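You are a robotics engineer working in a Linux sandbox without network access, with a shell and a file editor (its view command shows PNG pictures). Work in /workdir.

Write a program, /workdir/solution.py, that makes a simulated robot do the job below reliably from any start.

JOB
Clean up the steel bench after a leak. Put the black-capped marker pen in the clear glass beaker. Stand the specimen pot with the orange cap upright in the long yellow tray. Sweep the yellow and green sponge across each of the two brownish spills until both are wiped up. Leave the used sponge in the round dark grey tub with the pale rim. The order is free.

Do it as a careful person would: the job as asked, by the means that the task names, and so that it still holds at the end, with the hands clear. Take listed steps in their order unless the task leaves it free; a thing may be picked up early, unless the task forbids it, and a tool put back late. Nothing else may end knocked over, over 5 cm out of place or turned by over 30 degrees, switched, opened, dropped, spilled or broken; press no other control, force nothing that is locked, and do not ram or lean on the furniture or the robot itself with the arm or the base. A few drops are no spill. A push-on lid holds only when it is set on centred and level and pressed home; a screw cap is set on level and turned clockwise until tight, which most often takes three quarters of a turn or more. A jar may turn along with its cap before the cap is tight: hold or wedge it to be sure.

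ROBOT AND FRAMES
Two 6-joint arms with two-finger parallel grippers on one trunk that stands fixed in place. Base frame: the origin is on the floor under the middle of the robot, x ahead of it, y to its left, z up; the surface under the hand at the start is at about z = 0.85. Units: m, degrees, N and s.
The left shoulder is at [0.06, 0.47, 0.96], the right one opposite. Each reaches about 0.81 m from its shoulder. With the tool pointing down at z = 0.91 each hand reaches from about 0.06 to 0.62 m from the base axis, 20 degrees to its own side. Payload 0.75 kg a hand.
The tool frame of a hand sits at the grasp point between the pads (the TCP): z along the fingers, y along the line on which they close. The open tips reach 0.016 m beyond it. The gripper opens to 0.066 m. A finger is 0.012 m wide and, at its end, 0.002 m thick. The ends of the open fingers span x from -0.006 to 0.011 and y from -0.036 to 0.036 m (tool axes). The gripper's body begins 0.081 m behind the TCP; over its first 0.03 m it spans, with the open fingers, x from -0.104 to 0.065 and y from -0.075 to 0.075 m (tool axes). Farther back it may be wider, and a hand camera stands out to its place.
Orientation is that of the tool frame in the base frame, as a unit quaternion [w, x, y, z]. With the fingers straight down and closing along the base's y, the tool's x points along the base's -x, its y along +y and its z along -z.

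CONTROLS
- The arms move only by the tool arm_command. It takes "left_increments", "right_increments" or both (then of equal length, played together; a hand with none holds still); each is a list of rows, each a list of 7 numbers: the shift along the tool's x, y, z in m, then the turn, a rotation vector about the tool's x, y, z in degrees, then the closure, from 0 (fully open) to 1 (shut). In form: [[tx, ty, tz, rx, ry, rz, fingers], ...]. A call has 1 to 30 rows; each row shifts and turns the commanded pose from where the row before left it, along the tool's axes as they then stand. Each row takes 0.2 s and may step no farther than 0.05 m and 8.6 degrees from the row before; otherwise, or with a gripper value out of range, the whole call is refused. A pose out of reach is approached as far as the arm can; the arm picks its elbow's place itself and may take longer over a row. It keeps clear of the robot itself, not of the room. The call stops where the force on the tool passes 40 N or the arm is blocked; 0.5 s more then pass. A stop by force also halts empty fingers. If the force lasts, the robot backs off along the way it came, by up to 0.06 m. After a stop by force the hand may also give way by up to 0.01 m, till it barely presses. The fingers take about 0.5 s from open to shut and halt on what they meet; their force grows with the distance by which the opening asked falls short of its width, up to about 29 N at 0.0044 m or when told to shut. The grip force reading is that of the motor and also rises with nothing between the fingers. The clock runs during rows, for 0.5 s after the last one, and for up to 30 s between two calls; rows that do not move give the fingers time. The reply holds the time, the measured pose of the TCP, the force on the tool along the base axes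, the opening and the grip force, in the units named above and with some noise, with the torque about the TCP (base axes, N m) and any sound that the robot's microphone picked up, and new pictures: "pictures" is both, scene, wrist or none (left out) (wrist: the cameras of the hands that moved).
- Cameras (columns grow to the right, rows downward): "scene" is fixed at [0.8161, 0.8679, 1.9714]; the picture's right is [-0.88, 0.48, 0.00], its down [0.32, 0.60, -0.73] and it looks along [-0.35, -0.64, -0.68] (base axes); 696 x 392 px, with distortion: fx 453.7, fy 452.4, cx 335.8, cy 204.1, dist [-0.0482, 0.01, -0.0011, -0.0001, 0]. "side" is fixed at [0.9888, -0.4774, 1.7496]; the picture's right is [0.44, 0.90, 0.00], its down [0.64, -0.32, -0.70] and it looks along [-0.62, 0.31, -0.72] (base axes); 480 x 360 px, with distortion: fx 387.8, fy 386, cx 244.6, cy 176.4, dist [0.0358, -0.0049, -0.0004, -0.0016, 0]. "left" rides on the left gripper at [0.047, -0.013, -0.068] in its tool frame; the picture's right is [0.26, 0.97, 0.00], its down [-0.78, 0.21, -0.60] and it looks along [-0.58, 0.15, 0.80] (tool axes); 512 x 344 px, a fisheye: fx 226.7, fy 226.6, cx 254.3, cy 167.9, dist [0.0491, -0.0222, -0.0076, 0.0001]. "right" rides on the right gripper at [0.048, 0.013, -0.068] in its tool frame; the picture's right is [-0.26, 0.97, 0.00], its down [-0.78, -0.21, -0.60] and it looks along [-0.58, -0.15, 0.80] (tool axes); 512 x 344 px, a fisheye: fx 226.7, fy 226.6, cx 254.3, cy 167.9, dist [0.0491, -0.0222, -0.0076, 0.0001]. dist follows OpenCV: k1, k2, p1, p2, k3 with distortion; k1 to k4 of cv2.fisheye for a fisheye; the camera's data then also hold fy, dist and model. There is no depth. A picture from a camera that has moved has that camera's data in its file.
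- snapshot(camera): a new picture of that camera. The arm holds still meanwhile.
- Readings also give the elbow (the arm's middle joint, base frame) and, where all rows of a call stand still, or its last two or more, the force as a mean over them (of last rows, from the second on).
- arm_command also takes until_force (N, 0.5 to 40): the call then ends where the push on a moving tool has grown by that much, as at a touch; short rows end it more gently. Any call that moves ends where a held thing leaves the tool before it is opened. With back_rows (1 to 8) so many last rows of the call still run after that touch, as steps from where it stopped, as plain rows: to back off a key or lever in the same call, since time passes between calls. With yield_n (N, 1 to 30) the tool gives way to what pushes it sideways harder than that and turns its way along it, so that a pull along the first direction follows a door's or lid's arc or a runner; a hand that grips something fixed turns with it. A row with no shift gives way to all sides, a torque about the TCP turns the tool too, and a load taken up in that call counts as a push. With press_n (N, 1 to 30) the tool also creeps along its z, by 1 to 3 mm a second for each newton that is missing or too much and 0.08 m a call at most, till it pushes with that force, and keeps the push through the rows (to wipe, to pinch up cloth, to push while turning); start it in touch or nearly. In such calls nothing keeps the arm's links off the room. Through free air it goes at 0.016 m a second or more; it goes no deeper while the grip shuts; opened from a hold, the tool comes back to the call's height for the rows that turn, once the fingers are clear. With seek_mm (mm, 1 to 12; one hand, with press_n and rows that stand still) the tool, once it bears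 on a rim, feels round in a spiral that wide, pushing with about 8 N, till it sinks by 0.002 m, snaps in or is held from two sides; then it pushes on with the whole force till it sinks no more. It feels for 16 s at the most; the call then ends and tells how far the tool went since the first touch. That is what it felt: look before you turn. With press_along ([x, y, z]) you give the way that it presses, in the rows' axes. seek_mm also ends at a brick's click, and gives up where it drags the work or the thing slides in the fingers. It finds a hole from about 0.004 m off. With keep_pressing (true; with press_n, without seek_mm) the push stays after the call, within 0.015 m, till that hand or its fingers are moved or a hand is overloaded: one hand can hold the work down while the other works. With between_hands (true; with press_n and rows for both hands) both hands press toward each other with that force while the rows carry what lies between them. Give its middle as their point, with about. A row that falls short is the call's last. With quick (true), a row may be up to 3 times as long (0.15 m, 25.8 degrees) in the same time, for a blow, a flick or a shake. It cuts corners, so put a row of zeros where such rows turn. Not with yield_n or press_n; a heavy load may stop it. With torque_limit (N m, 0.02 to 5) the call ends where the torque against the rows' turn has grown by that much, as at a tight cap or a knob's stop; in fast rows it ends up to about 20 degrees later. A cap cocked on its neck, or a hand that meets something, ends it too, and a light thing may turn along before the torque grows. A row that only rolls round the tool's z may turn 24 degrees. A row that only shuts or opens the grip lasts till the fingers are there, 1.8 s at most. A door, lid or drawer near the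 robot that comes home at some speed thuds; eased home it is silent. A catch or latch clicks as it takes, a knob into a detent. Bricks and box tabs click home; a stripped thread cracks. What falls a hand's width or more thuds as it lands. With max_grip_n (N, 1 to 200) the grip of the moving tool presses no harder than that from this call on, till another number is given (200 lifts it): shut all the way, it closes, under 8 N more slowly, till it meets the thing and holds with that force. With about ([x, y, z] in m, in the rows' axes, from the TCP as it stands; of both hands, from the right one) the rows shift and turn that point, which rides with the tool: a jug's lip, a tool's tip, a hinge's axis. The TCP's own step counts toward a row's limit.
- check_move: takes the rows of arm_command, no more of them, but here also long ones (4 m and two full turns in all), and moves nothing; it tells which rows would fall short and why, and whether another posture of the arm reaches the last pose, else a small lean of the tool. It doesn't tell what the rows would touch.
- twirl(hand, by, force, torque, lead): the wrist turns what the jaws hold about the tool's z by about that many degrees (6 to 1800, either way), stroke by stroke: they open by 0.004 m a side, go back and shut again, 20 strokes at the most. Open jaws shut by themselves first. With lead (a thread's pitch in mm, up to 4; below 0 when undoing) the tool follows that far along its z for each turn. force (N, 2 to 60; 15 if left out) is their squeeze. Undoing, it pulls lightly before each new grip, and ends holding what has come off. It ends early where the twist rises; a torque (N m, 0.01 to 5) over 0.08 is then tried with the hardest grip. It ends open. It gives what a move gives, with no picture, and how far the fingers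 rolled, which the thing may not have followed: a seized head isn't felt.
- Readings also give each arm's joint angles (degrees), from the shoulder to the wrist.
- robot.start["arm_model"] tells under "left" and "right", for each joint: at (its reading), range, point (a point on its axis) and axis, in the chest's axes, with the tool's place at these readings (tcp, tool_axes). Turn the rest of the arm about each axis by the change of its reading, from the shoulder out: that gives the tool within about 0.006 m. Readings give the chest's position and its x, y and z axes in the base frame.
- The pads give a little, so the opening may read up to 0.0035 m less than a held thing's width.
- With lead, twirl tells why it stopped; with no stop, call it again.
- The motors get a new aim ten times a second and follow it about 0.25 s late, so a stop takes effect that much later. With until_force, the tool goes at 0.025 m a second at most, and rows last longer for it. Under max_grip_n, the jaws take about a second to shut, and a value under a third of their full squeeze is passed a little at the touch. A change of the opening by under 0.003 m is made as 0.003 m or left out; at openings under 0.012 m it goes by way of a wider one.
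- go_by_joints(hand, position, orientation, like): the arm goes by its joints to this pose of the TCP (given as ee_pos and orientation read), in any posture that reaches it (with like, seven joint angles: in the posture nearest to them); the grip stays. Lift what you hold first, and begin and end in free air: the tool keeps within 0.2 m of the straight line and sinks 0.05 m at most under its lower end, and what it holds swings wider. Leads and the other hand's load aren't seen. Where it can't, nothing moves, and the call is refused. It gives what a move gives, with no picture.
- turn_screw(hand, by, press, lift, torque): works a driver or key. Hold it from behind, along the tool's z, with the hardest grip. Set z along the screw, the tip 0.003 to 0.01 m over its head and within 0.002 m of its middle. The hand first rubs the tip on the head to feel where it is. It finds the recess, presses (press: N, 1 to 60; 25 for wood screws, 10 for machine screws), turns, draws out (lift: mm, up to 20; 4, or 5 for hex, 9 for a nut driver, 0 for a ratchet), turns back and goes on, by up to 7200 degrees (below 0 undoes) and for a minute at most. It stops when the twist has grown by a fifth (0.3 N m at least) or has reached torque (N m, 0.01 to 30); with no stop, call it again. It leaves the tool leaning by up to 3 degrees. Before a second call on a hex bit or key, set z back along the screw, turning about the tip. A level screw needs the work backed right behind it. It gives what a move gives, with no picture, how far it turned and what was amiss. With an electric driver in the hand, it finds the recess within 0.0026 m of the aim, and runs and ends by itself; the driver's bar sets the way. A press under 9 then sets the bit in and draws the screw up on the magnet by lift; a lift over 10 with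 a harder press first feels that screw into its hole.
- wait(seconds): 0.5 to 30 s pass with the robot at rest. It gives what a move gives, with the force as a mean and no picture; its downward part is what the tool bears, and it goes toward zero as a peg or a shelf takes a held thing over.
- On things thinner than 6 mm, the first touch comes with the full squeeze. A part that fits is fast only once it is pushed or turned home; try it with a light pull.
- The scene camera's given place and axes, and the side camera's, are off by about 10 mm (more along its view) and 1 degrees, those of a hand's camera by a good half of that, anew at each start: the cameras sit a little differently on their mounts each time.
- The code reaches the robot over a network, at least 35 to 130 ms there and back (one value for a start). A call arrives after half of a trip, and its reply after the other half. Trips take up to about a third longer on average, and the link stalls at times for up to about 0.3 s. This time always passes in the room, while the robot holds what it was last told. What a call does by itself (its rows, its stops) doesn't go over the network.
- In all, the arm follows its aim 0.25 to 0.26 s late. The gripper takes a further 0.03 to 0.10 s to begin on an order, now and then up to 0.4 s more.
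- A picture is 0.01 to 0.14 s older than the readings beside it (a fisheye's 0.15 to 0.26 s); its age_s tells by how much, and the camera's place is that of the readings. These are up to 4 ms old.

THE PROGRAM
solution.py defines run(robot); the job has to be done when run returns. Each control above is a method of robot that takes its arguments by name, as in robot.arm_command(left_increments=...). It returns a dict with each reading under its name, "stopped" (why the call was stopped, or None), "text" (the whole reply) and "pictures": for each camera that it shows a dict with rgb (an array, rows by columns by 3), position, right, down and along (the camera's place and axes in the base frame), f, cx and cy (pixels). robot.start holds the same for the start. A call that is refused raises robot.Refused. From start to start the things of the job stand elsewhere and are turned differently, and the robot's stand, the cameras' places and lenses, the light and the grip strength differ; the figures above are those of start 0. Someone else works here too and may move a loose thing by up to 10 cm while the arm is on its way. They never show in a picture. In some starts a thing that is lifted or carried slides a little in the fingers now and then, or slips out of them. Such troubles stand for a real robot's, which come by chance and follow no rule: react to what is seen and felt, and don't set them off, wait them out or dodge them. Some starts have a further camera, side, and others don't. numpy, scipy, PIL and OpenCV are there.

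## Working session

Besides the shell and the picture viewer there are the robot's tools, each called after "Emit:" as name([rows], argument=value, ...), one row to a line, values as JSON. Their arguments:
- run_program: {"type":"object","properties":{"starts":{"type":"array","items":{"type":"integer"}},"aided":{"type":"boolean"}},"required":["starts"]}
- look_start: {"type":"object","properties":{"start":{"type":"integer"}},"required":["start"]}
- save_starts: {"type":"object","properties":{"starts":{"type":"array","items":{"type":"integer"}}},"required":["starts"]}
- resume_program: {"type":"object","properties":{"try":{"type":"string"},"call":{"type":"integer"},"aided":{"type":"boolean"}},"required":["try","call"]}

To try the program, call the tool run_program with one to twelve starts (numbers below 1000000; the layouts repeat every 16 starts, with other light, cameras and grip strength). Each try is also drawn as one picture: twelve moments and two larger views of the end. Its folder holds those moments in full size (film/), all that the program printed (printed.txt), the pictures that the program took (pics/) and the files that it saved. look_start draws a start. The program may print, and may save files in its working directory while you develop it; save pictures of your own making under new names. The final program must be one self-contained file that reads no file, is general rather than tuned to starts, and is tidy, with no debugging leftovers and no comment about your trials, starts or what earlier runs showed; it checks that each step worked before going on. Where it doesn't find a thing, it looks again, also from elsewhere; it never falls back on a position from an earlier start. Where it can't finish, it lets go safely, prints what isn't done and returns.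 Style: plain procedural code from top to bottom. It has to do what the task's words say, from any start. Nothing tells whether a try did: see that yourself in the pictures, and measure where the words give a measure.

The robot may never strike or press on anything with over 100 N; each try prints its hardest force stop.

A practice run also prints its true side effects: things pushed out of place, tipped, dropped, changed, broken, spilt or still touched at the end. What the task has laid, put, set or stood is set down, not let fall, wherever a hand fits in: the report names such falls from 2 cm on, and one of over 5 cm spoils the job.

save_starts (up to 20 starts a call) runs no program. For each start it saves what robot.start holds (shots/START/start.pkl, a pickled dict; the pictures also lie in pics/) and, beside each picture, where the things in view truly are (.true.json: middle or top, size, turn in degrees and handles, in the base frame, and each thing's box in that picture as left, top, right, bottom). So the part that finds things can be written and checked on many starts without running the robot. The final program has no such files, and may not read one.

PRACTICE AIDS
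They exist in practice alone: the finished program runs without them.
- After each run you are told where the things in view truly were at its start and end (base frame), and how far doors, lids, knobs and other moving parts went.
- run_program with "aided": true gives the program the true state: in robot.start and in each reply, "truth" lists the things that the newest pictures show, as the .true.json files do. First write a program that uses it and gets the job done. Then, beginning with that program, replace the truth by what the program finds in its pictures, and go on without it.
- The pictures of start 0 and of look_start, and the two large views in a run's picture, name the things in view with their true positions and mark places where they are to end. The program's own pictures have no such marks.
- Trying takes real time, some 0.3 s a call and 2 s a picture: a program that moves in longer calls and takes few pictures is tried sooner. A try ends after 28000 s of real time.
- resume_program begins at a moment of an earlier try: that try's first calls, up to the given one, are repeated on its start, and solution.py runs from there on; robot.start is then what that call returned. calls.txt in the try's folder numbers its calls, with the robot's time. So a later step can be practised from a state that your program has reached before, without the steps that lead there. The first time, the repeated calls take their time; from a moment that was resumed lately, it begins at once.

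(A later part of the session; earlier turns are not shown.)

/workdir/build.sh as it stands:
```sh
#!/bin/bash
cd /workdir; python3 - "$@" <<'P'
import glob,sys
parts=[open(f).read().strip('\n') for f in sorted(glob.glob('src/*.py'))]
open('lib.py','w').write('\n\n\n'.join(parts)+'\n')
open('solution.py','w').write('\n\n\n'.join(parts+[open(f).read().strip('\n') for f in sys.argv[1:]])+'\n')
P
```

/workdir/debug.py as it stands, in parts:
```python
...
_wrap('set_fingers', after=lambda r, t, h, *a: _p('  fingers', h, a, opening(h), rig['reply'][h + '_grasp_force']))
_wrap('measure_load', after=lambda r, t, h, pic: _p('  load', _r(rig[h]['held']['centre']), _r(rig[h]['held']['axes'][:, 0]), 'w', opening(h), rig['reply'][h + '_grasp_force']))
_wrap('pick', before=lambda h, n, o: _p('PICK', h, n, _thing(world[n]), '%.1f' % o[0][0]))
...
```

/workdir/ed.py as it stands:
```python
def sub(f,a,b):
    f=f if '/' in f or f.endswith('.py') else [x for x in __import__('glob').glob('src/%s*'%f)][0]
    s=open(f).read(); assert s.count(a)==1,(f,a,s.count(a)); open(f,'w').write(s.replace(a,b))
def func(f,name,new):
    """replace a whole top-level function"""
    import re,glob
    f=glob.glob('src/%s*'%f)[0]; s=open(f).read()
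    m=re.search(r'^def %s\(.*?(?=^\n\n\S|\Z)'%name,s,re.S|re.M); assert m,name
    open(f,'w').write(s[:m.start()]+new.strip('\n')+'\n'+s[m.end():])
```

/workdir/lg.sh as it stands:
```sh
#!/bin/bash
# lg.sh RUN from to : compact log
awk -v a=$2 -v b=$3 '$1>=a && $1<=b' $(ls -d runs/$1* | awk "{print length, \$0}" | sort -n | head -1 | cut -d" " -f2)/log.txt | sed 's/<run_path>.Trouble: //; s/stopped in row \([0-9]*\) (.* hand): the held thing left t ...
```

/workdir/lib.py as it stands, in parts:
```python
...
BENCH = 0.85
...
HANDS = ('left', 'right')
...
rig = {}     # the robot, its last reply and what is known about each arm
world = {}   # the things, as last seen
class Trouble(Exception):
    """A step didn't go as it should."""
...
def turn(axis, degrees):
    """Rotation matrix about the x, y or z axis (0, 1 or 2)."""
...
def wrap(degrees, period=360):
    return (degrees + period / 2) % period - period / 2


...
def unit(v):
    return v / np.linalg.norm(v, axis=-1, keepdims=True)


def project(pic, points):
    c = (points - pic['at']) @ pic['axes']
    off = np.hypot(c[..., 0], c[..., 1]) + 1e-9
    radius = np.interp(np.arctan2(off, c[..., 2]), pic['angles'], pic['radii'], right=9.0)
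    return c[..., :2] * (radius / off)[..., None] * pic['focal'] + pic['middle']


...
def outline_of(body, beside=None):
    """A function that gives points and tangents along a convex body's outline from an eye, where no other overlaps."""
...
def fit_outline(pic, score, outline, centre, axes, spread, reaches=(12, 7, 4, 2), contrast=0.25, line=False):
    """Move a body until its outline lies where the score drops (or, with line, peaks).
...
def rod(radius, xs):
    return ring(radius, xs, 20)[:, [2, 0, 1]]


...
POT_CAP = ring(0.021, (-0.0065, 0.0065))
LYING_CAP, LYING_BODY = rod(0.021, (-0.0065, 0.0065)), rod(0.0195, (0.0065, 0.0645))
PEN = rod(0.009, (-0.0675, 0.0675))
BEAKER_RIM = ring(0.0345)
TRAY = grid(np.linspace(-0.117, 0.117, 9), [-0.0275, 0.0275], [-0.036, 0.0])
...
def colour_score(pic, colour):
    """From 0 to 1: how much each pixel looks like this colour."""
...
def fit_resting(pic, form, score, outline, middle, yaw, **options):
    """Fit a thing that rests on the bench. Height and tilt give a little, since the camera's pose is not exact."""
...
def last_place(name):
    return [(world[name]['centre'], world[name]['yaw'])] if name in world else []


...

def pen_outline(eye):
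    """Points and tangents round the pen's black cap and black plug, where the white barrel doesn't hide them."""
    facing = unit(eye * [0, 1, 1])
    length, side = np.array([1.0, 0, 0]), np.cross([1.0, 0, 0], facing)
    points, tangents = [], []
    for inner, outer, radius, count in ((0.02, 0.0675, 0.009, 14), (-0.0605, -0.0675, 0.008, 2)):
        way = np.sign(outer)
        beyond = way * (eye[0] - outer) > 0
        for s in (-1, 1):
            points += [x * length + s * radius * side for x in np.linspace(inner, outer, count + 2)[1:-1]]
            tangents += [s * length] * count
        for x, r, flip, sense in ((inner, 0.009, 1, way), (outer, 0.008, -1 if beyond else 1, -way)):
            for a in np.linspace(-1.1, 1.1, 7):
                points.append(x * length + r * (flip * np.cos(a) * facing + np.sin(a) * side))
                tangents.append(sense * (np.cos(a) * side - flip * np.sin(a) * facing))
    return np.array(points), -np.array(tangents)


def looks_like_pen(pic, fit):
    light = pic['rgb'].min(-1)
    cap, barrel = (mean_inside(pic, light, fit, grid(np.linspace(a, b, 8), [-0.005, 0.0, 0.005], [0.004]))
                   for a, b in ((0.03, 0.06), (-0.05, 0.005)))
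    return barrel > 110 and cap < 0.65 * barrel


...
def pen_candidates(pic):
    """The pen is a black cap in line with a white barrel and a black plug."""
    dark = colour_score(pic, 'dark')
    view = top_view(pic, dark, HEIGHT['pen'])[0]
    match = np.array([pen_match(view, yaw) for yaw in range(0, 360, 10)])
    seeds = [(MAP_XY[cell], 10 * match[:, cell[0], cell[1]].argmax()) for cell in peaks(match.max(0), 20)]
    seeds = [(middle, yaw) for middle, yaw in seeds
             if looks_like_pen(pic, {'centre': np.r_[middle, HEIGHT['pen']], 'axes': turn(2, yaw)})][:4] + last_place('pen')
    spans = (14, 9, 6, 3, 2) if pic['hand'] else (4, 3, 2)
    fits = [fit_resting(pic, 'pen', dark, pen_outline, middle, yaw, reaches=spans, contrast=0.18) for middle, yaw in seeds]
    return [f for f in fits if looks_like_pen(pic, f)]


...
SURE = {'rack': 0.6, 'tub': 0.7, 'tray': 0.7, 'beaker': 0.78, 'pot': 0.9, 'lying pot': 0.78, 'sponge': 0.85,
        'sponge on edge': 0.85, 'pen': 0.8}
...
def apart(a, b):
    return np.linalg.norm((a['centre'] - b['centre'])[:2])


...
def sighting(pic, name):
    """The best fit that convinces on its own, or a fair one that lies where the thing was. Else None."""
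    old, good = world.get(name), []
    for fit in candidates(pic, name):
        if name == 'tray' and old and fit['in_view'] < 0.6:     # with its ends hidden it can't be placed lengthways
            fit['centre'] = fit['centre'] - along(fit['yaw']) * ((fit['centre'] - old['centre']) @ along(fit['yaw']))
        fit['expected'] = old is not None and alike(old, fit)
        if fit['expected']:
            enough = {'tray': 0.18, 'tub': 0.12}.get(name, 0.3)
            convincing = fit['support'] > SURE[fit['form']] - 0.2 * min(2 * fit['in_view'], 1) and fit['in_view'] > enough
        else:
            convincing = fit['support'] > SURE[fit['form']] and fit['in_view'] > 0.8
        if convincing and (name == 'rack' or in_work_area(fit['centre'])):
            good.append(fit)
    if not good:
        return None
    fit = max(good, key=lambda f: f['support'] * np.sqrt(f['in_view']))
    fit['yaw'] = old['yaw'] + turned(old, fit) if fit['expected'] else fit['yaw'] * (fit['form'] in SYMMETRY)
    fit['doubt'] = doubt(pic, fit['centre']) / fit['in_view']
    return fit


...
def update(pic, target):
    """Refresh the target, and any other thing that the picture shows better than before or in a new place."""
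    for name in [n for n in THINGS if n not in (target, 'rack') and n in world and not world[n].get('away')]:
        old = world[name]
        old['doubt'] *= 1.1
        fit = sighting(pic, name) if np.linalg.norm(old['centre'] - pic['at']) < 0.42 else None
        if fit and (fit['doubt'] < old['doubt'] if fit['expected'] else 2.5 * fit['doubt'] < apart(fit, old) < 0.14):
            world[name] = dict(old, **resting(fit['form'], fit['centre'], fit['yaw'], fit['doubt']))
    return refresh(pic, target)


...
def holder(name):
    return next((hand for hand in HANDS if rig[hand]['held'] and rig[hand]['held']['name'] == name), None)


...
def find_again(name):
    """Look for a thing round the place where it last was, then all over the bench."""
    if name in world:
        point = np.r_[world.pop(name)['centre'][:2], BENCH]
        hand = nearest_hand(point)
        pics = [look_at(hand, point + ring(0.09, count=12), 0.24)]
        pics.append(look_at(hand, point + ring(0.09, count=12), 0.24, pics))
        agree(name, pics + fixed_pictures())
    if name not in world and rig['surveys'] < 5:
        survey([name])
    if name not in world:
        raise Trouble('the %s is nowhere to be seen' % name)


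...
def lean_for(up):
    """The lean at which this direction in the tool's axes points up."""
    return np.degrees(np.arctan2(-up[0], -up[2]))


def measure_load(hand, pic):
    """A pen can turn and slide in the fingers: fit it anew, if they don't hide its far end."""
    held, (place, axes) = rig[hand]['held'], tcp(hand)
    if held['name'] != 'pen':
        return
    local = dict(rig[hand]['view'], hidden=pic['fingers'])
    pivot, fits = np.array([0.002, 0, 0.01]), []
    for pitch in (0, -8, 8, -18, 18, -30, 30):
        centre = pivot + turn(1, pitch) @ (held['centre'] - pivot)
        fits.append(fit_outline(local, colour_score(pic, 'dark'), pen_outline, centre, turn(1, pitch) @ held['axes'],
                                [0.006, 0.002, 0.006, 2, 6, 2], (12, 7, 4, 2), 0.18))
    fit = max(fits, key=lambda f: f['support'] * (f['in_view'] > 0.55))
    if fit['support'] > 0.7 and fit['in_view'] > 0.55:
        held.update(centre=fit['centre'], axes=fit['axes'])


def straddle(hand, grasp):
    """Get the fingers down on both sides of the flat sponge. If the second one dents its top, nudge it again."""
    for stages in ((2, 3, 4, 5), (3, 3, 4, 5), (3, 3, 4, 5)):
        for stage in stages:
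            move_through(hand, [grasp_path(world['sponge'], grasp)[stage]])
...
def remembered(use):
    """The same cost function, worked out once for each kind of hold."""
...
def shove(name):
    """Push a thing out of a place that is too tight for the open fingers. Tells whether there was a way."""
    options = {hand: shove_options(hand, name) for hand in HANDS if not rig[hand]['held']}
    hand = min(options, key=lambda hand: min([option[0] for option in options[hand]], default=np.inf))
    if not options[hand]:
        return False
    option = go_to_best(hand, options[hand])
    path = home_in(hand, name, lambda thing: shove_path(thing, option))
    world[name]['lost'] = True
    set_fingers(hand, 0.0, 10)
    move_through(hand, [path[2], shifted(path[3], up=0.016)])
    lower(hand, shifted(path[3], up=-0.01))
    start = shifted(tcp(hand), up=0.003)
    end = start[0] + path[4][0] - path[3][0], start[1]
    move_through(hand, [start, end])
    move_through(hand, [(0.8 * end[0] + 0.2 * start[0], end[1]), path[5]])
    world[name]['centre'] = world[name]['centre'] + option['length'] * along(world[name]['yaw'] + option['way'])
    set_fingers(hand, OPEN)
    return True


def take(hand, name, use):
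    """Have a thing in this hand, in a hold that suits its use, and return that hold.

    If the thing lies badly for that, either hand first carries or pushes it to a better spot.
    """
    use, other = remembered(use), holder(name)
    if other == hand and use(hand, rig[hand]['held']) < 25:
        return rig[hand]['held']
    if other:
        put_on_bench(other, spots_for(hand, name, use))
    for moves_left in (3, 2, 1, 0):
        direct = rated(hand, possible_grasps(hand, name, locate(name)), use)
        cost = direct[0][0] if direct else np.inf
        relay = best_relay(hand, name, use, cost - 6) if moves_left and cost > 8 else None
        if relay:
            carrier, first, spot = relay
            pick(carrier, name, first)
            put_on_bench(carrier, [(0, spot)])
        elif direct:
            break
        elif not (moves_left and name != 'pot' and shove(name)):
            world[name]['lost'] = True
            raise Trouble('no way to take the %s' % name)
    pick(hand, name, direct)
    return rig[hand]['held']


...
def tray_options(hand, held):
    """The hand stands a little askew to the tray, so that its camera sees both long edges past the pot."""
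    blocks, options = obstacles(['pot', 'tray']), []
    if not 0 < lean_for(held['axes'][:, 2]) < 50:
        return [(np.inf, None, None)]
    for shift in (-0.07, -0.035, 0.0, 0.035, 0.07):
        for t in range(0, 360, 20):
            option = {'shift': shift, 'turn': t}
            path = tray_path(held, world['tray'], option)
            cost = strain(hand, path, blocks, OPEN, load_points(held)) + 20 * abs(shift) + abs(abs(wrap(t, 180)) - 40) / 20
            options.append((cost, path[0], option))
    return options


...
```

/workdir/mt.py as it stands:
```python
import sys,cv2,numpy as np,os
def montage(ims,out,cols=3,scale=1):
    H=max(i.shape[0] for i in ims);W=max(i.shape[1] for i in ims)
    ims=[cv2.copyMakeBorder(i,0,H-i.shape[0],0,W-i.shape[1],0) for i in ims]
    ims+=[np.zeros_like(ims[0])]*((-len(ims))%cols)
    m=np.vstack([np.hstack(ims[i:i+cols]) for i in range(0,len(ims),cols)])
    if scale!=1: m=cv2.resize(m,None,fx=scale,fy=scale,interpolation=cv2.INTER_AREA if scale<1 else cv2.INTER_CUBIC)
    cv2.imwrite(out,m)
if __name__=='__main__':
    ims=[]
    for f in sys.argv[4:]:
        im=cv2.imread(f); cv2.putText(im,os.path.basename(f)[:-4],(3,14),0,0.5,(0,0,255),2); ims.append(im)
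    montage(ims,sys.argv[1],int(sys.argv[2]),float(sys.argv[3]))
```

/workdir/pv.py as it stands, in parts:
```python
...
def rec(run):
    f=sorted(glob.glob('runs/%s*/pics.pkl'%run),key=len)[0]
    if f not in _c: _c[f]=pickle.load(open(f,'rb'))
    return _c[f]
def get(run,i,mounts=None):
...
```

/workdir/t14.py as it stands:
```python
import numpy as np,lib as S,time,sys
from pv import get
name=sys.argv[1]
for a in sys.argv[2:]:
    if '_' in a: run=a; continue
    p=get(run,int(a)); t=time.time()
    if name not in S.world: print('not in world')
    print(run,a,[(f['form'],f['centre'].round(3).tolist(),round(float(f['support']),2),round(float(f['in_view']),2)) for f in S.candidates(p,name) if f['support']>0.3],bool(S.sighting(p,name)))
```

View /workdir/v/a.png

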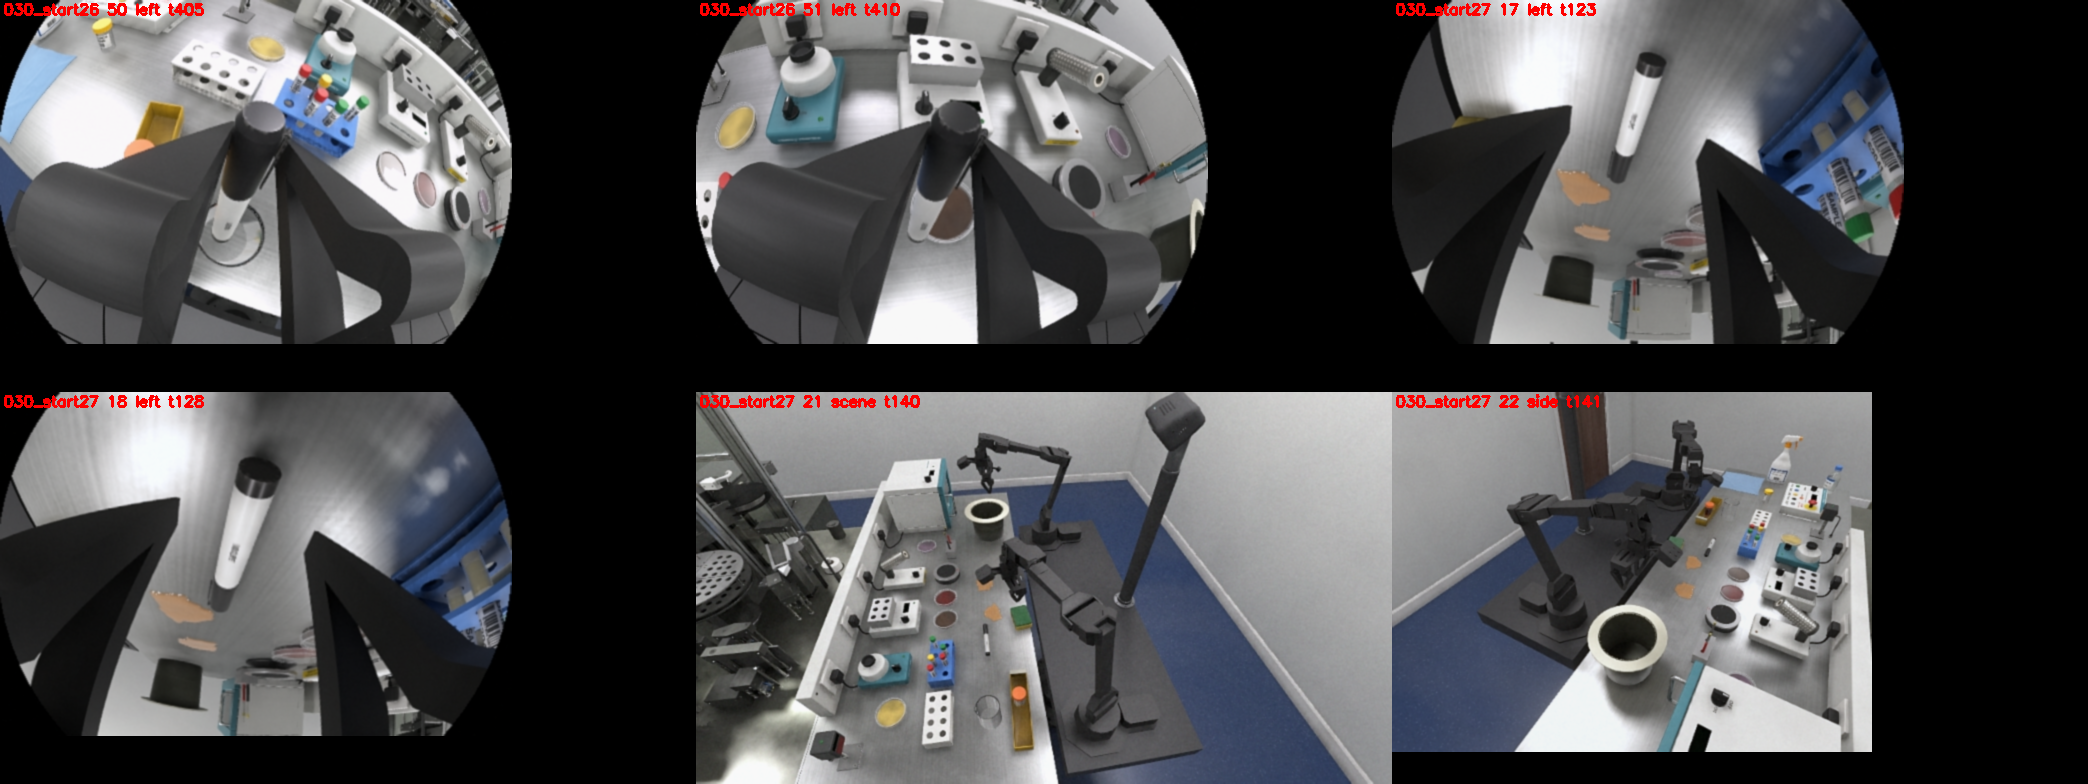

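```bash
cd /workdir && python3 - <<'E'
from ed import *
sub('60',"PEN = rod(0.009, (-0.0675, 0.0675))\n","")
func('60','pen_outline','''
def pen_outline(eye, barrel=False):
    """Points and tangents round the pen's black cap and plug; with barrel, along its white part instead of round the cap."""
    facing = unit(eye * [0, 1, 1])
    length, side = np.array([1.0, 0, 0]), np.cross([1.0, 0, 0], facing)
    flanks = [(-0.0605, 0.02, 0.008, 12, -1) if barrel else (0.02, 0.0675, 0.009, 14, 1), (-0.0605, -0.0675, 0.008, 2, 1)]
    rings = [(0.02, 0.009, 1, 1), (-0.0605, 0.009, 1, -1), (-0.0675, 0.008, -1 if eye[0] < -0.0675 else 1, 1),
             (0.0675, 0.008, -1 if eye[0] > 0.0675 else 1, -1)]
    points, tangents = [], []
    for (start, end, radius, count, sense), s in product(flanks, (-1, 1)):
        points += [x * length + s * radius * side for x in np.linspace(start, end, count + 2)[1:-1]]
        tangents += [sense * s * length] * count
    for (x, radius, flip, sense), a in product(rings[:3] if barrel else rings, np.linspace(-1.1, 1.1, 7)):
        points.append(x * length + radius * (flip * np.cos(a) * facing + np.sin(a) * side))
        tangents.append(sense * (np.cos(a) * side - flip * np.sin(a) * facing))
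    return np.array(points), -np.array(tangents)
''')
E
./build.sh debug.py; cat > t30.py <<'E'
import os; os.environ['OMP_NUM_THREADS']='1'
import numpy as np,lib as S,glob,re,sys,multiprocessing as mp
from pv import get
def job(d):
    run=os.path.basename(d); out=[]; idx=None
    for l in open(d+'/log.txt'):
        m=re.search(r' pic (\d+) (\w+)',l)
        if m: idx=int(m.group(1))
        if ' update pen' in l:
            p=get(run,idx); w=S.world['pen']; dark=S.colour_score(p,'dark'); r=[]
            for b in (False,True):
                f=S.fit_resting(p,'pen',dark,lambda e:S.pen_outline(e,b),w['centre'],w['yaw'],reaches=(14,9,6,3,2),contrast=0.18); r.append(f)
            out.append('%s %2d cap %.2f/%.2f barrel %.2f/%.2f  diff %s %.1f like %d %d'%(run,idx,r[0]['support'],r[0]['in_view'],r[1]['support'],r[1]['in_view'],np.round(1000*(r[1]['centre']-r[0]['centre'])@S.turn(2,w['yaw'])).astype(int),r[1]['yaw']-r[0]['yaw'],S.looks_like_pen(p,r[0]),S.looks_like_pen(p,r[1])))
    return out
if __name__=='__main__':
    with mp.Pool(2) as P:
        for o in P.imap(job,sorted(glob.glob('runs/028_*')+glob.glob('runs/030_*'))): print('\n'.join(o))
E
python3 t30.py
```

```text
028_start16 17 cap 0.93/1.00 barrel 0.41/1.00  diff [0 1 0] 0.6 like 1 1
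028_start16 18 cap 0.82/1.00 barrel 0.49/1.00  diff [-3 -1  3] 0.4 like 1 1
028_start16 19 cap 0.80/1.00 barrel 0.49/1.00  diff [-4 -1  4] 0.3 like 1 1
028_start17 16 cap 1.00/0.70 barrel 1.00/0.47  diff [-8 -1 11] -0.1 like 1 1
028_start17 17 cap 1.00/0.70 barrel 0.75/0.41  diff [-7 -1  6] -0.1 like 1 1
028_start17 19 cap 0.97/1.00 barrel 0.69/1.00  diff [-1  0  0] -0.2 like 1 1
028_start17 20 cap 0.85/1.00 barrel 0.57/1.00  diff [-1 -1  0] -0.4 like 1 1
028_start19 43 cap 0.77/0.80 barrel 0.68/0.76  diff [ 0  0 -1] 0.6 like 1 1
028_start19 44 cap 0.90/0.70 barrel 0.61/0.57  diff [ 3  2 -5] 0.3 like 1 1
028_start19 45 cap 0.88/0.70 barrel 0.63/0.61  diff [ 2  1 -3] 0.5 like 1 1
028_start19 47 cap 0.97/1.00 barrel 0.55/1.00  diff [-1  0  0] 0.1 like 1 1
028_start19 48 cap 0.88/1.00 barrel 0.49/1.00  diff [-1  0  0] 0.3 like 1 1
028_start20 16 cap 0.93/0.70 barrel 0.88/0.53  diff [-12  -1  12] -0.1 like 1 1
028_start20 17 cap 0.74/0.70 barrel 0.50/0.53  diff [ 5  1 -3] 1.1 like 1 1
028_start20 18 cap 0.81/0.70 barrel 0.57/0.57  diff [ 8  1 -5] 0.5 like 1 1
028_start20 20 cap 0.87/1.00 barrel 0.53/1.00  diff [ 2  1 -2] 0.5 like 1 1
028_start20 21 cap 0.68/1.00 barrel 0.53/1.00  diff [0 0 0] 0.1 like 1 1

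028_start23 20 cap 0.93/1.00 barrel 0.96/1.00  diff [-1  0  1] -0.1 like 1 1
028_start23 21 cap 0.87/1.00 barrel 0.78/1.00  diff [-1 -1  1] -0.3 like 1 1
030_start21 17 cap 0.87/1.00 barrel 0.69/1.00  diff [-2  0 -3] 0.3 like 1 1
030_start21 18 cap 0.83/1.00 barrel 0.59/1.00  diff [-3  0 -4] -0.1 like 1 1
030_start21 20 cap 0.85/1.00 barrel 0.84/1.00  diff [7 1 6] -0.3 like 1 1
030_start21 21 cap 0.73/1.00 barrel 0.73/1.00  diff [13  1  9] 0.5 like 1 1
030_start24 44 cap 0.97/1.00 barrel 0.51/1.00  diff [ 0  0 -1] 0.1 like 1 1
030_start24 45 cap 0.83/1.00 barrel 0.51/1.00  diff [ 0  0 -1] 0.1 like 1 1
030_start26 47 cap 0.90/1.00 barrel 0.31/1.00  diff [ 10 -14   7] 347.3 like 1 0
030_start26 48 cap 0.88/1.00 barrel 0.37/1.00  diff [-5  0 -2] 359.4 like 1 1
030_start27 17 cap 0.83/1.00 barrel 0.98/1.00  diff [-1  1  0] 0.5 like 1 1
030_start27 18 cap 0.60/1.00 barrel 0.96/1.00  diff [0 1 0] 0.4 like 1 1
030_start27 23 cap 0.85/1.00 barrel 0.98/1.00  diff [-1  1  0] 0.7 like 1 1
030_start27 24 cap 0.60/1.00 barrel 0.94/1.00  diff [-1  0  0] 0.5 like 1 1
030_start27 29 cap 0.85/1.00 barrel 0.98/1.00  diff [0 0 1] 0.1 like 1 1
030_start27 30 cap 0.63/1.00 barrel 0.86/1.00  diff [-1  0  0] 0.4 like 1 1
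030_start31 48 cap 0.90/0.70 barrel 1.00/0.51  diff [-5 -1  9] 0.1 like 1 1
030_start31 49 cap 1.00/0.70 barrel 0.95/0.43  diff [-7 -2 10] 0.7 like 1 1
030_start31 51 cap 0.97/1.00 barrel 0.67/1.00  diff [0 0 0] 0.2 like 1 1
030_start31 52 cap 0.85/1.00 barrel 0.51/1.00  diff [ 0  0 -1] 0.4 like 1 1
030_start32 17 cap 0.92/1.00 barrel 0.43/1.00  diff [0 0 0] 0.5 like 1 1
030_start32 18 cap 0.82/1.00 barrel 0.51/1.00  diff [-1  0  1] 0.4 like 1 1
```

```bash
cd /workdir && python3 - <<'E'
from ed import *
sub('60','''    fits = [fit_resting(pic, 'pen', dark, pen_outline, middle, yaw, reaches=spans, contrast=0.18) for middle, yaw in seeds]
    return [f for f in fits if looks_like_pen(pic, f)]
''','''    fits = []
    for outline in (pen_outline, lambda eye: pen_outline(eye, barrel=True)):
        if not fits or max(f['support'] for f in fits) < 0.7:
            tried = [fit_resting(pic, 'pen', dark, outline, *seed, reaches=spans, contrast=0.18) for seed in seeds]
            fits += [f for f in tried if looks_like_pen(pic, f)]
        seeds = last_place('pen')
    return fits
''')
sub('60','''    """The pen is a black cap in line with a white barrel and a black plug."""''','''    """The pen is a black cap in line with a white barrel. Where it lay before, the barrel and the black plug will do."""''')
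sub('70','''            convincing = fit['support'] > SURE[fit['form']] and fit['in_view'] > 0.8
''','''            convincing = fit['support'] > SURE[fit['form']] and fit['in_view'] > 0.8 and not (old and apart(old, fit) > 0.14)
''')
sub('70',"2.5 * fit['doubt'] < apart(fit, old) < 0.14)","apart(fit, old) > 2.5 * fit['doubt'])")
E
./build.sh debug.py; python3 t14.py pen 030_start27 18 24 30; python3 t14.py beaker 030_start26 50 51 52 53 54 55; ./lg.sh 030_start31 190 360 | grep -v 'lags' | cut -c1-100 | awk 'NR%3==1'; grep -n "refresh(\|update(" src/*.py | cut -c1-150
```

```text
030_start27 18 [('pen', [0.381, 0.166, 0.857], 0.39, 0.85), ('pen', [0.382, 0.132, 0.864], 0.57, 1.0), ('pen', [0.382, 0.132, 0.864], 0.6, 1.0), ('pen', [0.383, 0.132, 0.863], 0.96, 1.0)] True
030_start27 24 [('pen', [0.382, 0.165, 0.858], 0.37, 0.9), ('pen', [0.384, 0.133, 0.862], 0.6, 1.0), ('pen', [0.384, 0.134, 0.863], 0.94, 1.0)] True
030_start27 30 [('pen', [0.381, 0.129, 0.862], 0.63, 1.0), ('pen', [0.381, 0.129, 0.862], 0.63, 1.0), ('pen', [0.382, 0.13, 0.862], 0.86, 1.0)] True
030_start26 50 [('beaker', [0.295, 0.229, 0.949], 1.0, 0.57), ('beaker', [0.495, 0.018, 0.929], 0.82, 1.0), ('beaker', [0.296, 0.23, 0.947], 1.0, 0.56)] True
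030_start26 51 [] False
not in world
030_start26 52 [('beaker', [0.497, 0.016, 0.95], 0.46, 0.7), ('beaker', [0.499, 0.064, 0.934], 0.44, 1.0)] False
not in world
030_start26 53 [('beaker', [0.438, -0.129, 0.949], 0.95, 0.28)] False
not in world
030_start26 54 [] False
not in world
030_start26 55 [] False
 190.3 fingers right (0.038,200) 0.037 8.2
 203.4 lower True at [0.397,-0.054,0.872] goal [0.396,-0.056,0.850] F [-8.5,-9.7,5.3]
 229.3 go right [0.351,0.020,0.905] hl [19,28]
 254.2 lower True at [0.354,0.038,0.868] goal [0.353,0.038,0.850] F [0.6,1.2,8.3]
 274.9 go right [0.368,0.027,0.905] hl [98,28]
 305.6 lower True at [0.417,-0.024,0.864] goal [0.415,-0.024,0.850] F [8.1,18.5,18.9]
 332.0 go right [0.305,-0.086,1] hl [-33,0]
 345.3 chose None cost 14.8
 350.9 go right [0.368,-0.121,1] hl [-5,0] (p34)
 357.3 chose None cost 18.7
 358.4 go right [0.403,-0.226,0.905] hl [35,28]
src/50_camera.py:80:    pic.update(hand=hand, at=pic['at'] + axes @ shift, axes=axes @ twist @ axes.T @ pic['axes'])
src/60_find.py:127:    fit.update(form=form, yaw=bearing(fit['axes'][:, 0]))
src/70_track.py:66:def refresh(pic, name):
src/70_track.py:74:def update(pic, target):
src/70_track.py:82:    return refresh(pic, target)
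src/80_act.py:145:        if update(pics[-1], name) and test(pics[-1]):
src/80_act.py:173:        if not update(peer_at(hand, rim_of(name)), name):
src/80_act.py:182:        if not update(pic, name) and not (held and share_in_view(hand, tcp(hand), rim_of(name)) < 0.45):
src/80_act.py:284:        held.update(centre=fit['centre'], axes=fit['axes'])
src/80_act.py:292:            fit = refresh(look(hand), 'sponge')
src/80_act.py:339:    return (foam.mean() > 0.1 or touching) and not refresh(pic, 'sponge')
src/90_job.py:44:    if confirmed('tray', lambda pic: refresh(pic, 'pot') and within_tray(world['pot'])):
src/90_job.py:290:    rig.update(robot=robot, reply=robot.start, shunned=[], handled=set(), chosen=PARK['left'], surveys=0)
```

```bash
cd /workdir && python3 - <<'E'
from ed import *
sub('80',"point = np.r_[world.pop(name)['centre'][:2], BENCH]","point = np.r_[world[name]['centre'][:2], BENCH]")
import glob,re
for d in sorted(glob.glob('runs/030_*')):
    ctx='';res=None
    for l in open(d+'/log.txt'):
        m=re.search(r'(PICK \w+ \w+|PUT|WIPE|update tray|update beaker|update tub)',l)
        if m: ctx=m.group(1)
        if ' lower ' in l: res=l.split()[2]
        if ' lags ' in l:
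            L=eval(l.split('lags')[1])
            if ctx!='WIPE' and (res=='True' and 'update' in ctx or max(L[:-2] if res=='True' else L)>1.5): print(d[-2:],ctx,res,L[-12:] if res=='True' else L)
E
```

```text
21 update tray True [0.2, 0.3, 0.1, -0.2, -0.0, -0.2, 0.1, 1.7, 3.9]
21 update beaker True [-0.4, -1.4, -0.2, -1.1, -1.1, -1.1, -1.3, 0.1, 2.9, 5.7]
21 PUT True [-1.3, -0.3, -0.6, -0.7, -0.3, 2.2, 2.0, 2.9, 4.8]
24 update tray True [-1.8, -2.1, -1.0, -0.7, -2.0, 0.1, 2.6, 5.1]
24 PUT True [-3.6, -1.2, 1.8, 0.3, 1.6, 4.2]
24 update beaker True [-3.7, -0.9, 1.9, 4.3]
26 update tray True [-0.5, -1.1, -0.9, -0.5, -0.1, 0.8, 2.4, 3.4, 4.9]
26 update beaker True [-2.9, -2.4, -1.6, -1.3, 0.3, 2.9, 5.6]
27 update tray True [-1.5, -0.6, -0.8, -1.3, -0.6, -1.8, 0.0, 2.3, 4.1]
27 update beaker True [0.1, -1.5, -1.6, -1.7, -0.9, 0.8, 3.5]
31 update tray True [-0.8, -1.4, -1.1, -1.1, -0.7, -0.5, 0.0, 2.5, 4.4]
31 PUT True [-0.5, 0.5, 0.7, 1.8, 3.0, 4.7]
31 update beaker True [-2.8, -1.7, -1.8, 1.1, 3.7]
32 update tray True [-0.7, -0.2, -0.9, -0.7, 0.3, -0.7, 1.0, 3.2, 3.3, 3.9]
32 update beaker True [-3.1, -2.3, -2.5, -1.0, -2.2, -2.0, -1.1, -1.8, 0.6, 3.2, 5.9]
```

```bash
cd /workdir && ./build.sh debug.py; cat > t31.py <<'E'
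import os; os.environ['OMP_NUM_THREADS']='1'
import numpy as np,lib as S,glob,re,sys,multiprocessing as mp
from pv import get,rec
def job(d):
    run=os.path.basename(d); out=[]
    for i,r in enumerate(rec(run)):
        h=r['camera']
        if h in S.HANDS and r['arms'][h]['held'] and r['arms'][h]['held']['name']=='pot':
            p=get(run,i); held=S.rig[h]['held']; local=dict(S.rig[h]['view'],hidden=p['fingers']); fits=[]
            for dx,dz in ((0,0),(0.008,0),(-0.008,0),(0,0.008)):
                fits.append(S.fit_outline(local,S.colour_score(p,'orange'),S.outline_of(S.POT_CAP),held['centre']+[dx,0,dz],held['axes'],[0.006,0.002,0.006,2,6,2],(25,14,8,4,2)))
            f=max(fits,key=lambda f:f['support'])
            out.append('%2d %.2f/%.2f %s %3.0f'%(i,f['support'],f['in_view'],np.round(1000*(f['centre']-held['centre'])).astype(int),S.lean_for(f['axes'][:,2])-S.lean_for(held['axes'][:,2])))
    return run[2:]+' '+' | '.join(out[:5])
if __name__=='__main__':
    with mp.Pool(2) as P:
        for o in P.imap(job,sorted(glob.glob('runs/027_*')+glob.glob('runs/028_*')+glob.glob('runs/030_*'))): print(o)
E
python3 t31.py; python3 pv.py plain x1 c3 030_start26 12 14 030_start27 12 15 030_start31 12 14
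```

```text
7_start18 12 0.98/0.70 [ 0  0 -1]   1 | 13 1.00/0.70 [-1 -1  0]   0 | 14 1.00/0.69 [-1 -1  0]   0
7_start22 12 1.00/0.69 [ 0  0 -1]   1 | 13 1.00/0.70 [ 0  1 -1]   2 | 14 0.98/0.69 [-1  1 -1]   2 | 15 1.00/0.70 [ 0  1 -1]   2 | 16 0.96/0.70 [ 0  1 -1]   2
7_start25 13 0.98/0.65 [0 0 0]  -1 | 14 0.96/0.64 [ 0  1 -1]  -0 | 15 0.98/0.64 [ 0  1 -1]  -0 | 16 0.98/0.64 [ 0  1 -1]   0
7_start28 13 0.96/0.71 [ 1  0 -1]  -2 | 14 0.98/0.69 [ 2 -1 -2]  -1 | 15 1.00/0.70 [ 2 -1 -2]  -2
7_start29 12 0.98/0.69 [-1  0  0]  -1 | 13 0.96/0.69 [ 0  0 -1]   0 | 14 1.00/0.69 [0 0 0]   1
7_start30 12 1.00/0.68 [-1  0 -1]  -1 | 13 1.00/0.66 [ 0 -1 -1]  -1 | 14 1.00/0.68 [ 0  0 -1]  -1
8_start16 12 1.00/0.66 [1 0 1]  -3 | 13 1.00/0.66 [1 1 0]  -3 | 14 1.00/0.65 [0 1 1]  -3 | 15 1.00/0.66 [0 0 1]  -3
8_start17 12 1.00/0.65 [-1  0  0]  -0 | 13 1.00/0.65 [-2 -1  1]  -0 | 14 1.00/0.65 [-1 -1  0]  -0
8_start19 12 0.96/0.71 [-2  1  0]   2 | 13 1.00/0.68 [-1  0  0]   2 | 14 1.00/0.68 [-1  0  0]   2
8_start20 12 0.92/0.66 [-1  1  1]   0 | 13 0.87/0.66 [-1  1  2]  -0 | 14 0.79/0.66 [-2  1  3]  -1
8_start21 12 1.00/0.65 [-1  0  0]   0 | 13 1.00/0.65 [-1  0  0]   1 | 14 0.98/0.66 [-1  0  0]   0 | 15 1.00/0.68 [-1  1  1]   0
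8_start23 12 1.00/0.65 [0 0 0]   0 | 15 1.00/0.68 [ 0  0 -1]  -1 | 16 0.98/0.69 [ 0  0 -1]  -1 | 17 1.00/0.69 [ 0  0 -1]  -1 | 18 1.00/0.69 [ 0  0 -1]  -1
0_start21 12 1.00/0.65 [-1  0  0]   0 | 13 0.98/0.66 [-1  0  0]   0 | 14 0.98/0.66 [-1  0  0]   0 | 15 1.00/0.65 [-1  0  0]   0
0_start24 12 1.00/0.62 [-2  0 -1]   2 | 13 1.00/0.62 [-1 -1 -1]   2 | 14 1.00/0.64 [-1 -1 -1]   2 | 15 1.00/0.62 [-1 -1 -1]   2
0_start26 12 0.96/0.65 [-2  0  0]   2 | 13 1.00/0.66 [-1  0  0]   2 | 14 1.00/0.64 [-2  0  0]   1
0_start27 12 0.96/0.69 [ 0 -1 -1]  -0 | 13 1.00/0.70 [-1  0  0]  -0 | 14 1.00/0.69 [ 0  0 -1]   1 | 15 1.00/0.70 [0 0 0]  -0
0_start31 12 0.98/0.70 [ 1  0 -1]   0 | 13 1.00/0.71 [ 1  1 -1]   0 | 14 1.00/0.71 [ 1  0 -1]   1
0_start32 12 0.90/0.65 [1 0 0]  -3 | 13 1.00/0.65 [1 0 0]  -3 | 14 1.00/0.65 [2 0 0]  -4 | 15 1.00/0.64 [1 0 0]  -3
```

View /workdir/v/a.png

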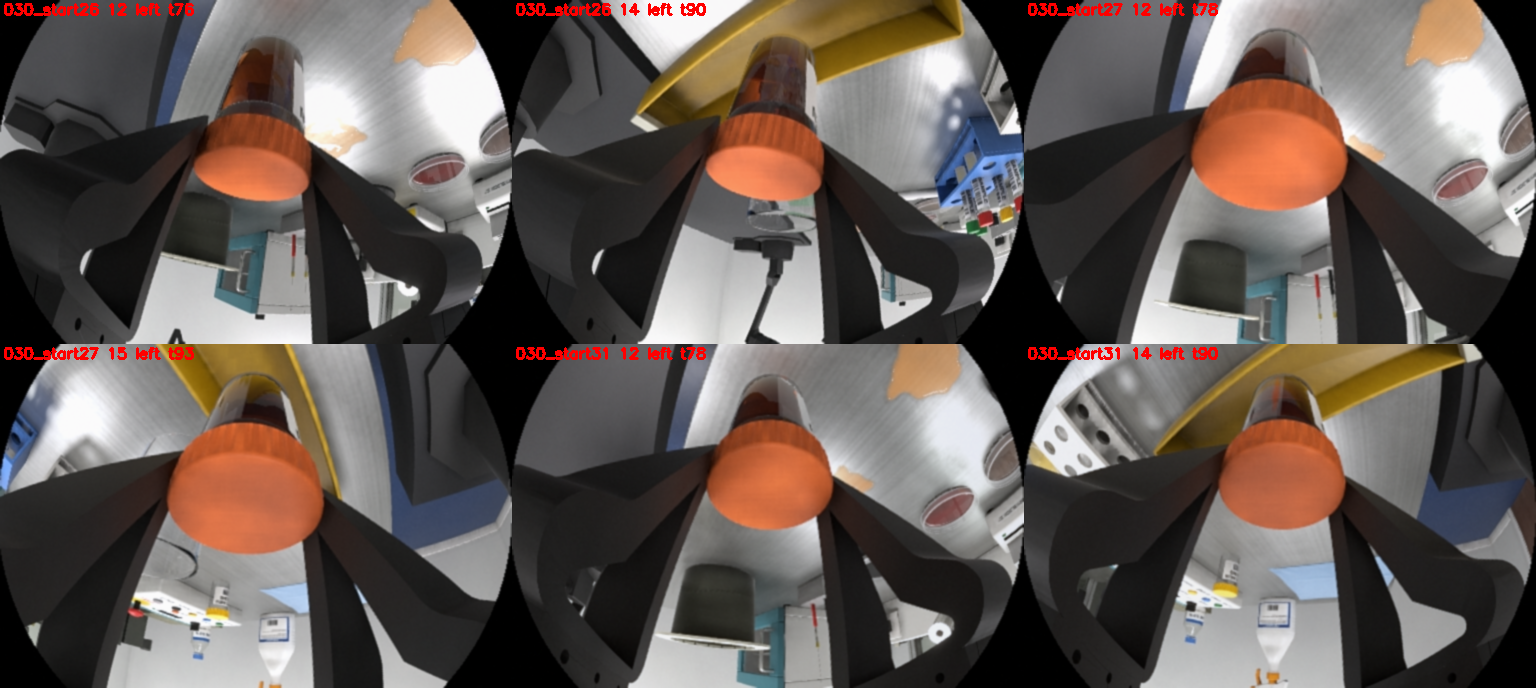

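```bash
cd /workdir && python3 - <<'E'
from ed import *
func('80','measure_load','''
def measure_load(hand, pic):
    """The pen and the pot can turn and slide in the fingers: fit them anew, unless too much of them is hidden."""
    held = rig[hand]['held']
    if held['name'] == 'sponge':
        return
    colour, outline, spans, sure = {'pen': ('dark', pen_outline, (12, 7, 4, 2), 0.7),
                                    'pot': ('orange', outline_of(POT_CAP), (25, 14, 8, 4, 2), 0.85)}[held['name']]
    local = dict(rig[hand]['view'], hidden=pic['fingers'])
    pivot, fits = np.array([0.002, 0, 0.01]), []
    for pitch, slide in product((0, -8, 8, -18, 18, -30, 30), (0, -0.01, 0.01)):
        centre = pivot + turn(1, pitch) @ (held['centre'] + slide * held['axes'][:, 0] - pivot)
        fits.append(fit_outline(local, colour_score(pic, colour), outline, centre, turn(1, pitch) @ held['axes'],
                                [0.006, 0.002, 0.006, 2, 6, 2], spans, 0.18))
    fits = [f for f in fits if f['support'] > sure and f['in_view'] > 0.55]
    if fits:
        fit = max(fits, key=lambda f: f['support'] - 4 * np.linalg.norm(f['centre'] - held['centre'])
                  - 0.2 * np.linalg.norm(f['axes'] - held['axes']))
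        held.update(centre=fit['centre'], axes=fit['axes'])
''')
sub('90',"if not 0 < lean_for(held['axes'][:, 2]) < 50:","if not -8 < lean_for(held['axes'][:, 2]) < 52:")
sub('80',"""    use, other = remembered(use), holder(name)
""","""    use, other = remembered(use), holder(name)
    if any(rig[h]['held'] for h in HANDS if h != other):
        raise Trouble('a hand is still full')
""")
sub('80',"for hand in HANDS if not rig[hand]['held']}","for hand in HANDS}")
E
./build.sh debug.py; cat > t31.py <<'E'
import os; os.environ['OMP_NUM_THREADS']='1'
import numpy as np,lib as S,glob,re,sys,time,multiprocessing as mp
from pv import get,rec
def job(d):
    run=os.path.basename(d); out={'pot':[],'pen':[]}; rng=np.random.default_rng(1)
    for i,r in enumerate(rec(run)):
        h=r['camera']
        if h in S.HANDS and r['arms'][h]['held'] and r['arms'][h]['held']['name'] in out:
            p=get(run,i); held=S.rig[h]['held']; old=dict(held)
            S.measure_load(h,p); new=dict(held)
            if len(sys.argv)>1:
                piv=np.array([0.002,0,0.01]); R=S.turn(1,rng.uniform(-20,20))
                held.update(centre=piv+R@(new['centre']+rng.uniform(-0.012,0.012)*new['axes'][:,0]+rng.uniform(-0.006,0.002)*np.array([0,0,1])-piv),axes=R@new['axes'])
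                old=new; S.measure_load(h,p); new=held
            out[held['name']].append('%s%3.0f'%(np.round(1000*(new['centre']-old['centre']))[::2].astype(int),S.wrap(S.lean_for(new['axes'][:,2])-S.lean_for(old['axes'][:,2]))))
    return run[2:]+' pot '+' '.join(out['pot'][:4])+' pen '+' '.join(out['pen'][:6])
if __name__=='__main__':
    with mp.Pool(2) as P:
        for o in P.imap(job,sorted(glob.glob('runs/026_*')+glob.glob('runs/028_*')+glob.glob('runs/030_*'))): print(re.sub(' +',' ',o))
E
time python3 t31.py; python3 t31.py x
```

```text
6_start11 pot [ 1 -1] 0 [ 0 -1] -3 [-1 0] 0 [-1 1] -0 pen 
6_start12 pot [ 1 -1] -1 [-10 5] -6 [ 3 -1] -2 [ 4 -2] -2 pen 
6_start3 pot [-2 0] 2 [-1 -1] -7 [-2 -1] 2 [-2 -1] 1 pen 
6_start7 pot pen 
8_start16 pot [1 0] -3 [1 0] -2 [1 0] -2 [1 0] -3 pen [0 0] 0 [3 1] 7 [ 0 -2] -1 [-15 10] -4 [-14 9] -4
8_start17 pot [-1 0] -0 [-2 1] -0 [-1 0] 0 pen [0 0] -1 [0 0] 0 [0 0] 0 [0 0] 0 [ 0 -2] -2
8_start19 pot [-2 0] 2 [-1 0] 1 [-1 0] 1 pen [0 0] 0 [0 0] 0 [0 0] 0 [0 0] 0 [0 0] 0
8_start20 pot [0 0] 0 [-1 3] -0 [0 0] 0 pen [0 0] 0 [1 0] -1 [2 0] -1 [0 0] -0
8_start21 pot [-1 0] 0 [-1 0] 1 [-1 0] -0 [-1 1] 0 pen 
8_start23 pot [-1 0] -0 [0 0] -1 [ 0 -1] -1 [ 0 -1] -1 pen [0 0] 0 [ 1 -1] -1 [0 0] 0
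0_start21 pot [-1 0] 0 [-1 1] -0 [-1 0] 0 [-1 0] 0 pen [-2 3] 1 [ 0 -3] 2 [0 0] 0 [0 0] 0
0_start24 pot [-2 0] 1 [-1 -1] 2 [-2 0] 1 [-2 0] 1 pen [0 0] 0 [0 0] 1 [0 1] 0
0_start26 pot [-2 0] 1 [-2 0] 1 [-2 1] 1 pen [1 0] -0 [0 1] -0 [0 0] 0 [-1 0] 0 [0 0] 0 [0 0] 0
0_start27 pot [ 0 -1] 0 [-1 0] -0 [ 0 -1] 1 [0 0] -0 pen [-8 4] -4 [0 0] 0 [ 2 15] 16 [0 0] 0
0_start31 pot [ 1 -1] 0 [ 1 -1] 1 [ 1 -1] 1 pen [ 0 -2] -3 [0 0] 0 [0 0] 0 [0 0] 0 [ 4 -1] 2
0_start32 pot [1 0] -3 [ 2 -1] -3 [2 0] -3 [1 0] -3 pen [0 0] 0 [-1 -1] 3 [-1 0] 3 [ 1 -1] -0
6_start11 pot [0 0] 0 [-1 3] 3 [0 0] 0 [0 0] -1 pen 
6_start12 pot [0 0] -0 [-1 1] 1 [0 0] -0 [0 0] -0 pen 
6_start3 pot [0 0] 0 [-2 1] 17 [0 0] -0 [0 0] 0 pen 
6_start7 pot pen 
8_start16 pot [0 0] -0 [0 0] -0 [0 0] 0 [-1 1] -1 pen [ -6 -10] -7 [ 9 -5] -2 [0 0] 0 [0 0] -0 [-2 1] -0
8_start17 pot [0 0] 0 [0 0] 0 [0 0] -0 pen [0 0] 0 [-8 -8] -7 [ 0 -4] -3 [ 4 -11]-12 [-1 -6] -9
8_start19 pot [0 0] 0 [ 0 -1] 1 [0 0] 0 pen [-3 4]-19 [-8 -7] -7 [ 8 -7] -2 [ 3 -11]-12 [-2 -5] -9
8_start20 pot [-8 3] 0 [0 0] 0 [-1 -3] 13 pen [0 5]-19 [-8 -6] -7 [0 0] 0 [0 0] 0
8_start21 pot [0 0] 0 [0 0] 0 [0 0] 1 [0 0] -2 pen 
8_start23 pot [0 0] 0 [0 0] 0 [0 0] 0 [0 0] -1 pen [ 9 -6] -2 [ 6 -10]-12 [0 0] 0
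0_start21 pot [0 0] 0 [ 0 -1] 1 [0 0] 0 [0 0] -0 pen [0 0] -0 [ 0 -1] 1 [-9 -9]-12 [-3 -5] -9
0_start24 pot [0 0] 0 [ 1 -1] 1 [ 1 -1] 1 [0 0] -0 pen [-9 -6] -7 [0 0] -0 [0 0] -0
0_start26 pot [0 0] 0 [0 0] 1 [ 0 -1] 1 pen [0 0] 0 [0 0] -1 [0 1] -0 [-8 -9]-12 [-2 -5] -9 [11 9] 18
0_start27 pot [0 0] -0 [0 0] 0 [0 0] 0 [0 0] -0 pen [ 9 -5] 4 [ 9 -4] -2 [0 0] -0 [0 0] -0
0_start31 pot [0 0] 0 [0 0] 1 [0 0] -0 pen [0 0] -0 [-8 -8] -7 [-1 2] 3 [ 4 -11]-12 [-2 -5] -9
0_start32 pot [0 0] -0 [0 0] 0 [0 0] 0 [0 0] -1 pen [ -6 -10] -7 [0 1] -0 [0 0] 0 [0 0] 0
real	0m33.671s
user	1m4.478s
sys	0m0.393s
```

```bash
cd /workdir && cat > t32.py <<'E'
import numpy as np,lib as S,sys,cv2
from pv import get,rec
from mt import montage
ims=[]
for run in sys.argv[1:]:
    idx=[i for i,r in enumerate(rec(run)) if r['camera'] in S.HANDS and r['arms'][r['camera']]['held'] and r['arms'][r['camera']]['held']['name']=='pen']
    for i in idx[:4]:
        p=get(run,i); h=p['hand']; held=S.rig[h]['held']; old=dict(held); S.measure_load(h,p); v=S.rig[h]['view']
        im=cv2.resize(np.uint8(np.clip(p['rgb'],0,255)),None,fx=2,fy=2,interpolation=cv2.INTER_CUBIC)
        for f,c in ((old,(0,255,0)),(held,(255,0,0))):
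            pts,_=S.pen_outline((v['at']-f['centre'])@f['axes'])
            for q in S.project(v,f['centre']+pts@f['axes'].T): cv2.circle(im,(int(2*q[0]+.5),int(2*q[1]+.5)),2,c,-1)
        im=im[:,300:720].copy(); cv2.putText(im,'%s %d'%(run[-7:],i),(5,20),0,.7,(255,255,0),2); ims.append(im)
from PIL import Image
while len(ims)%4: ims.append(ims[0]*0)
Image.fromarray(np.vstack([np.hstack(ims[k:k+4]) for k in range(0,len(ims),4)])).save('v/a.png')
E
python3 t32.py 030_start27 028_start16
```

```text
(no output)
```

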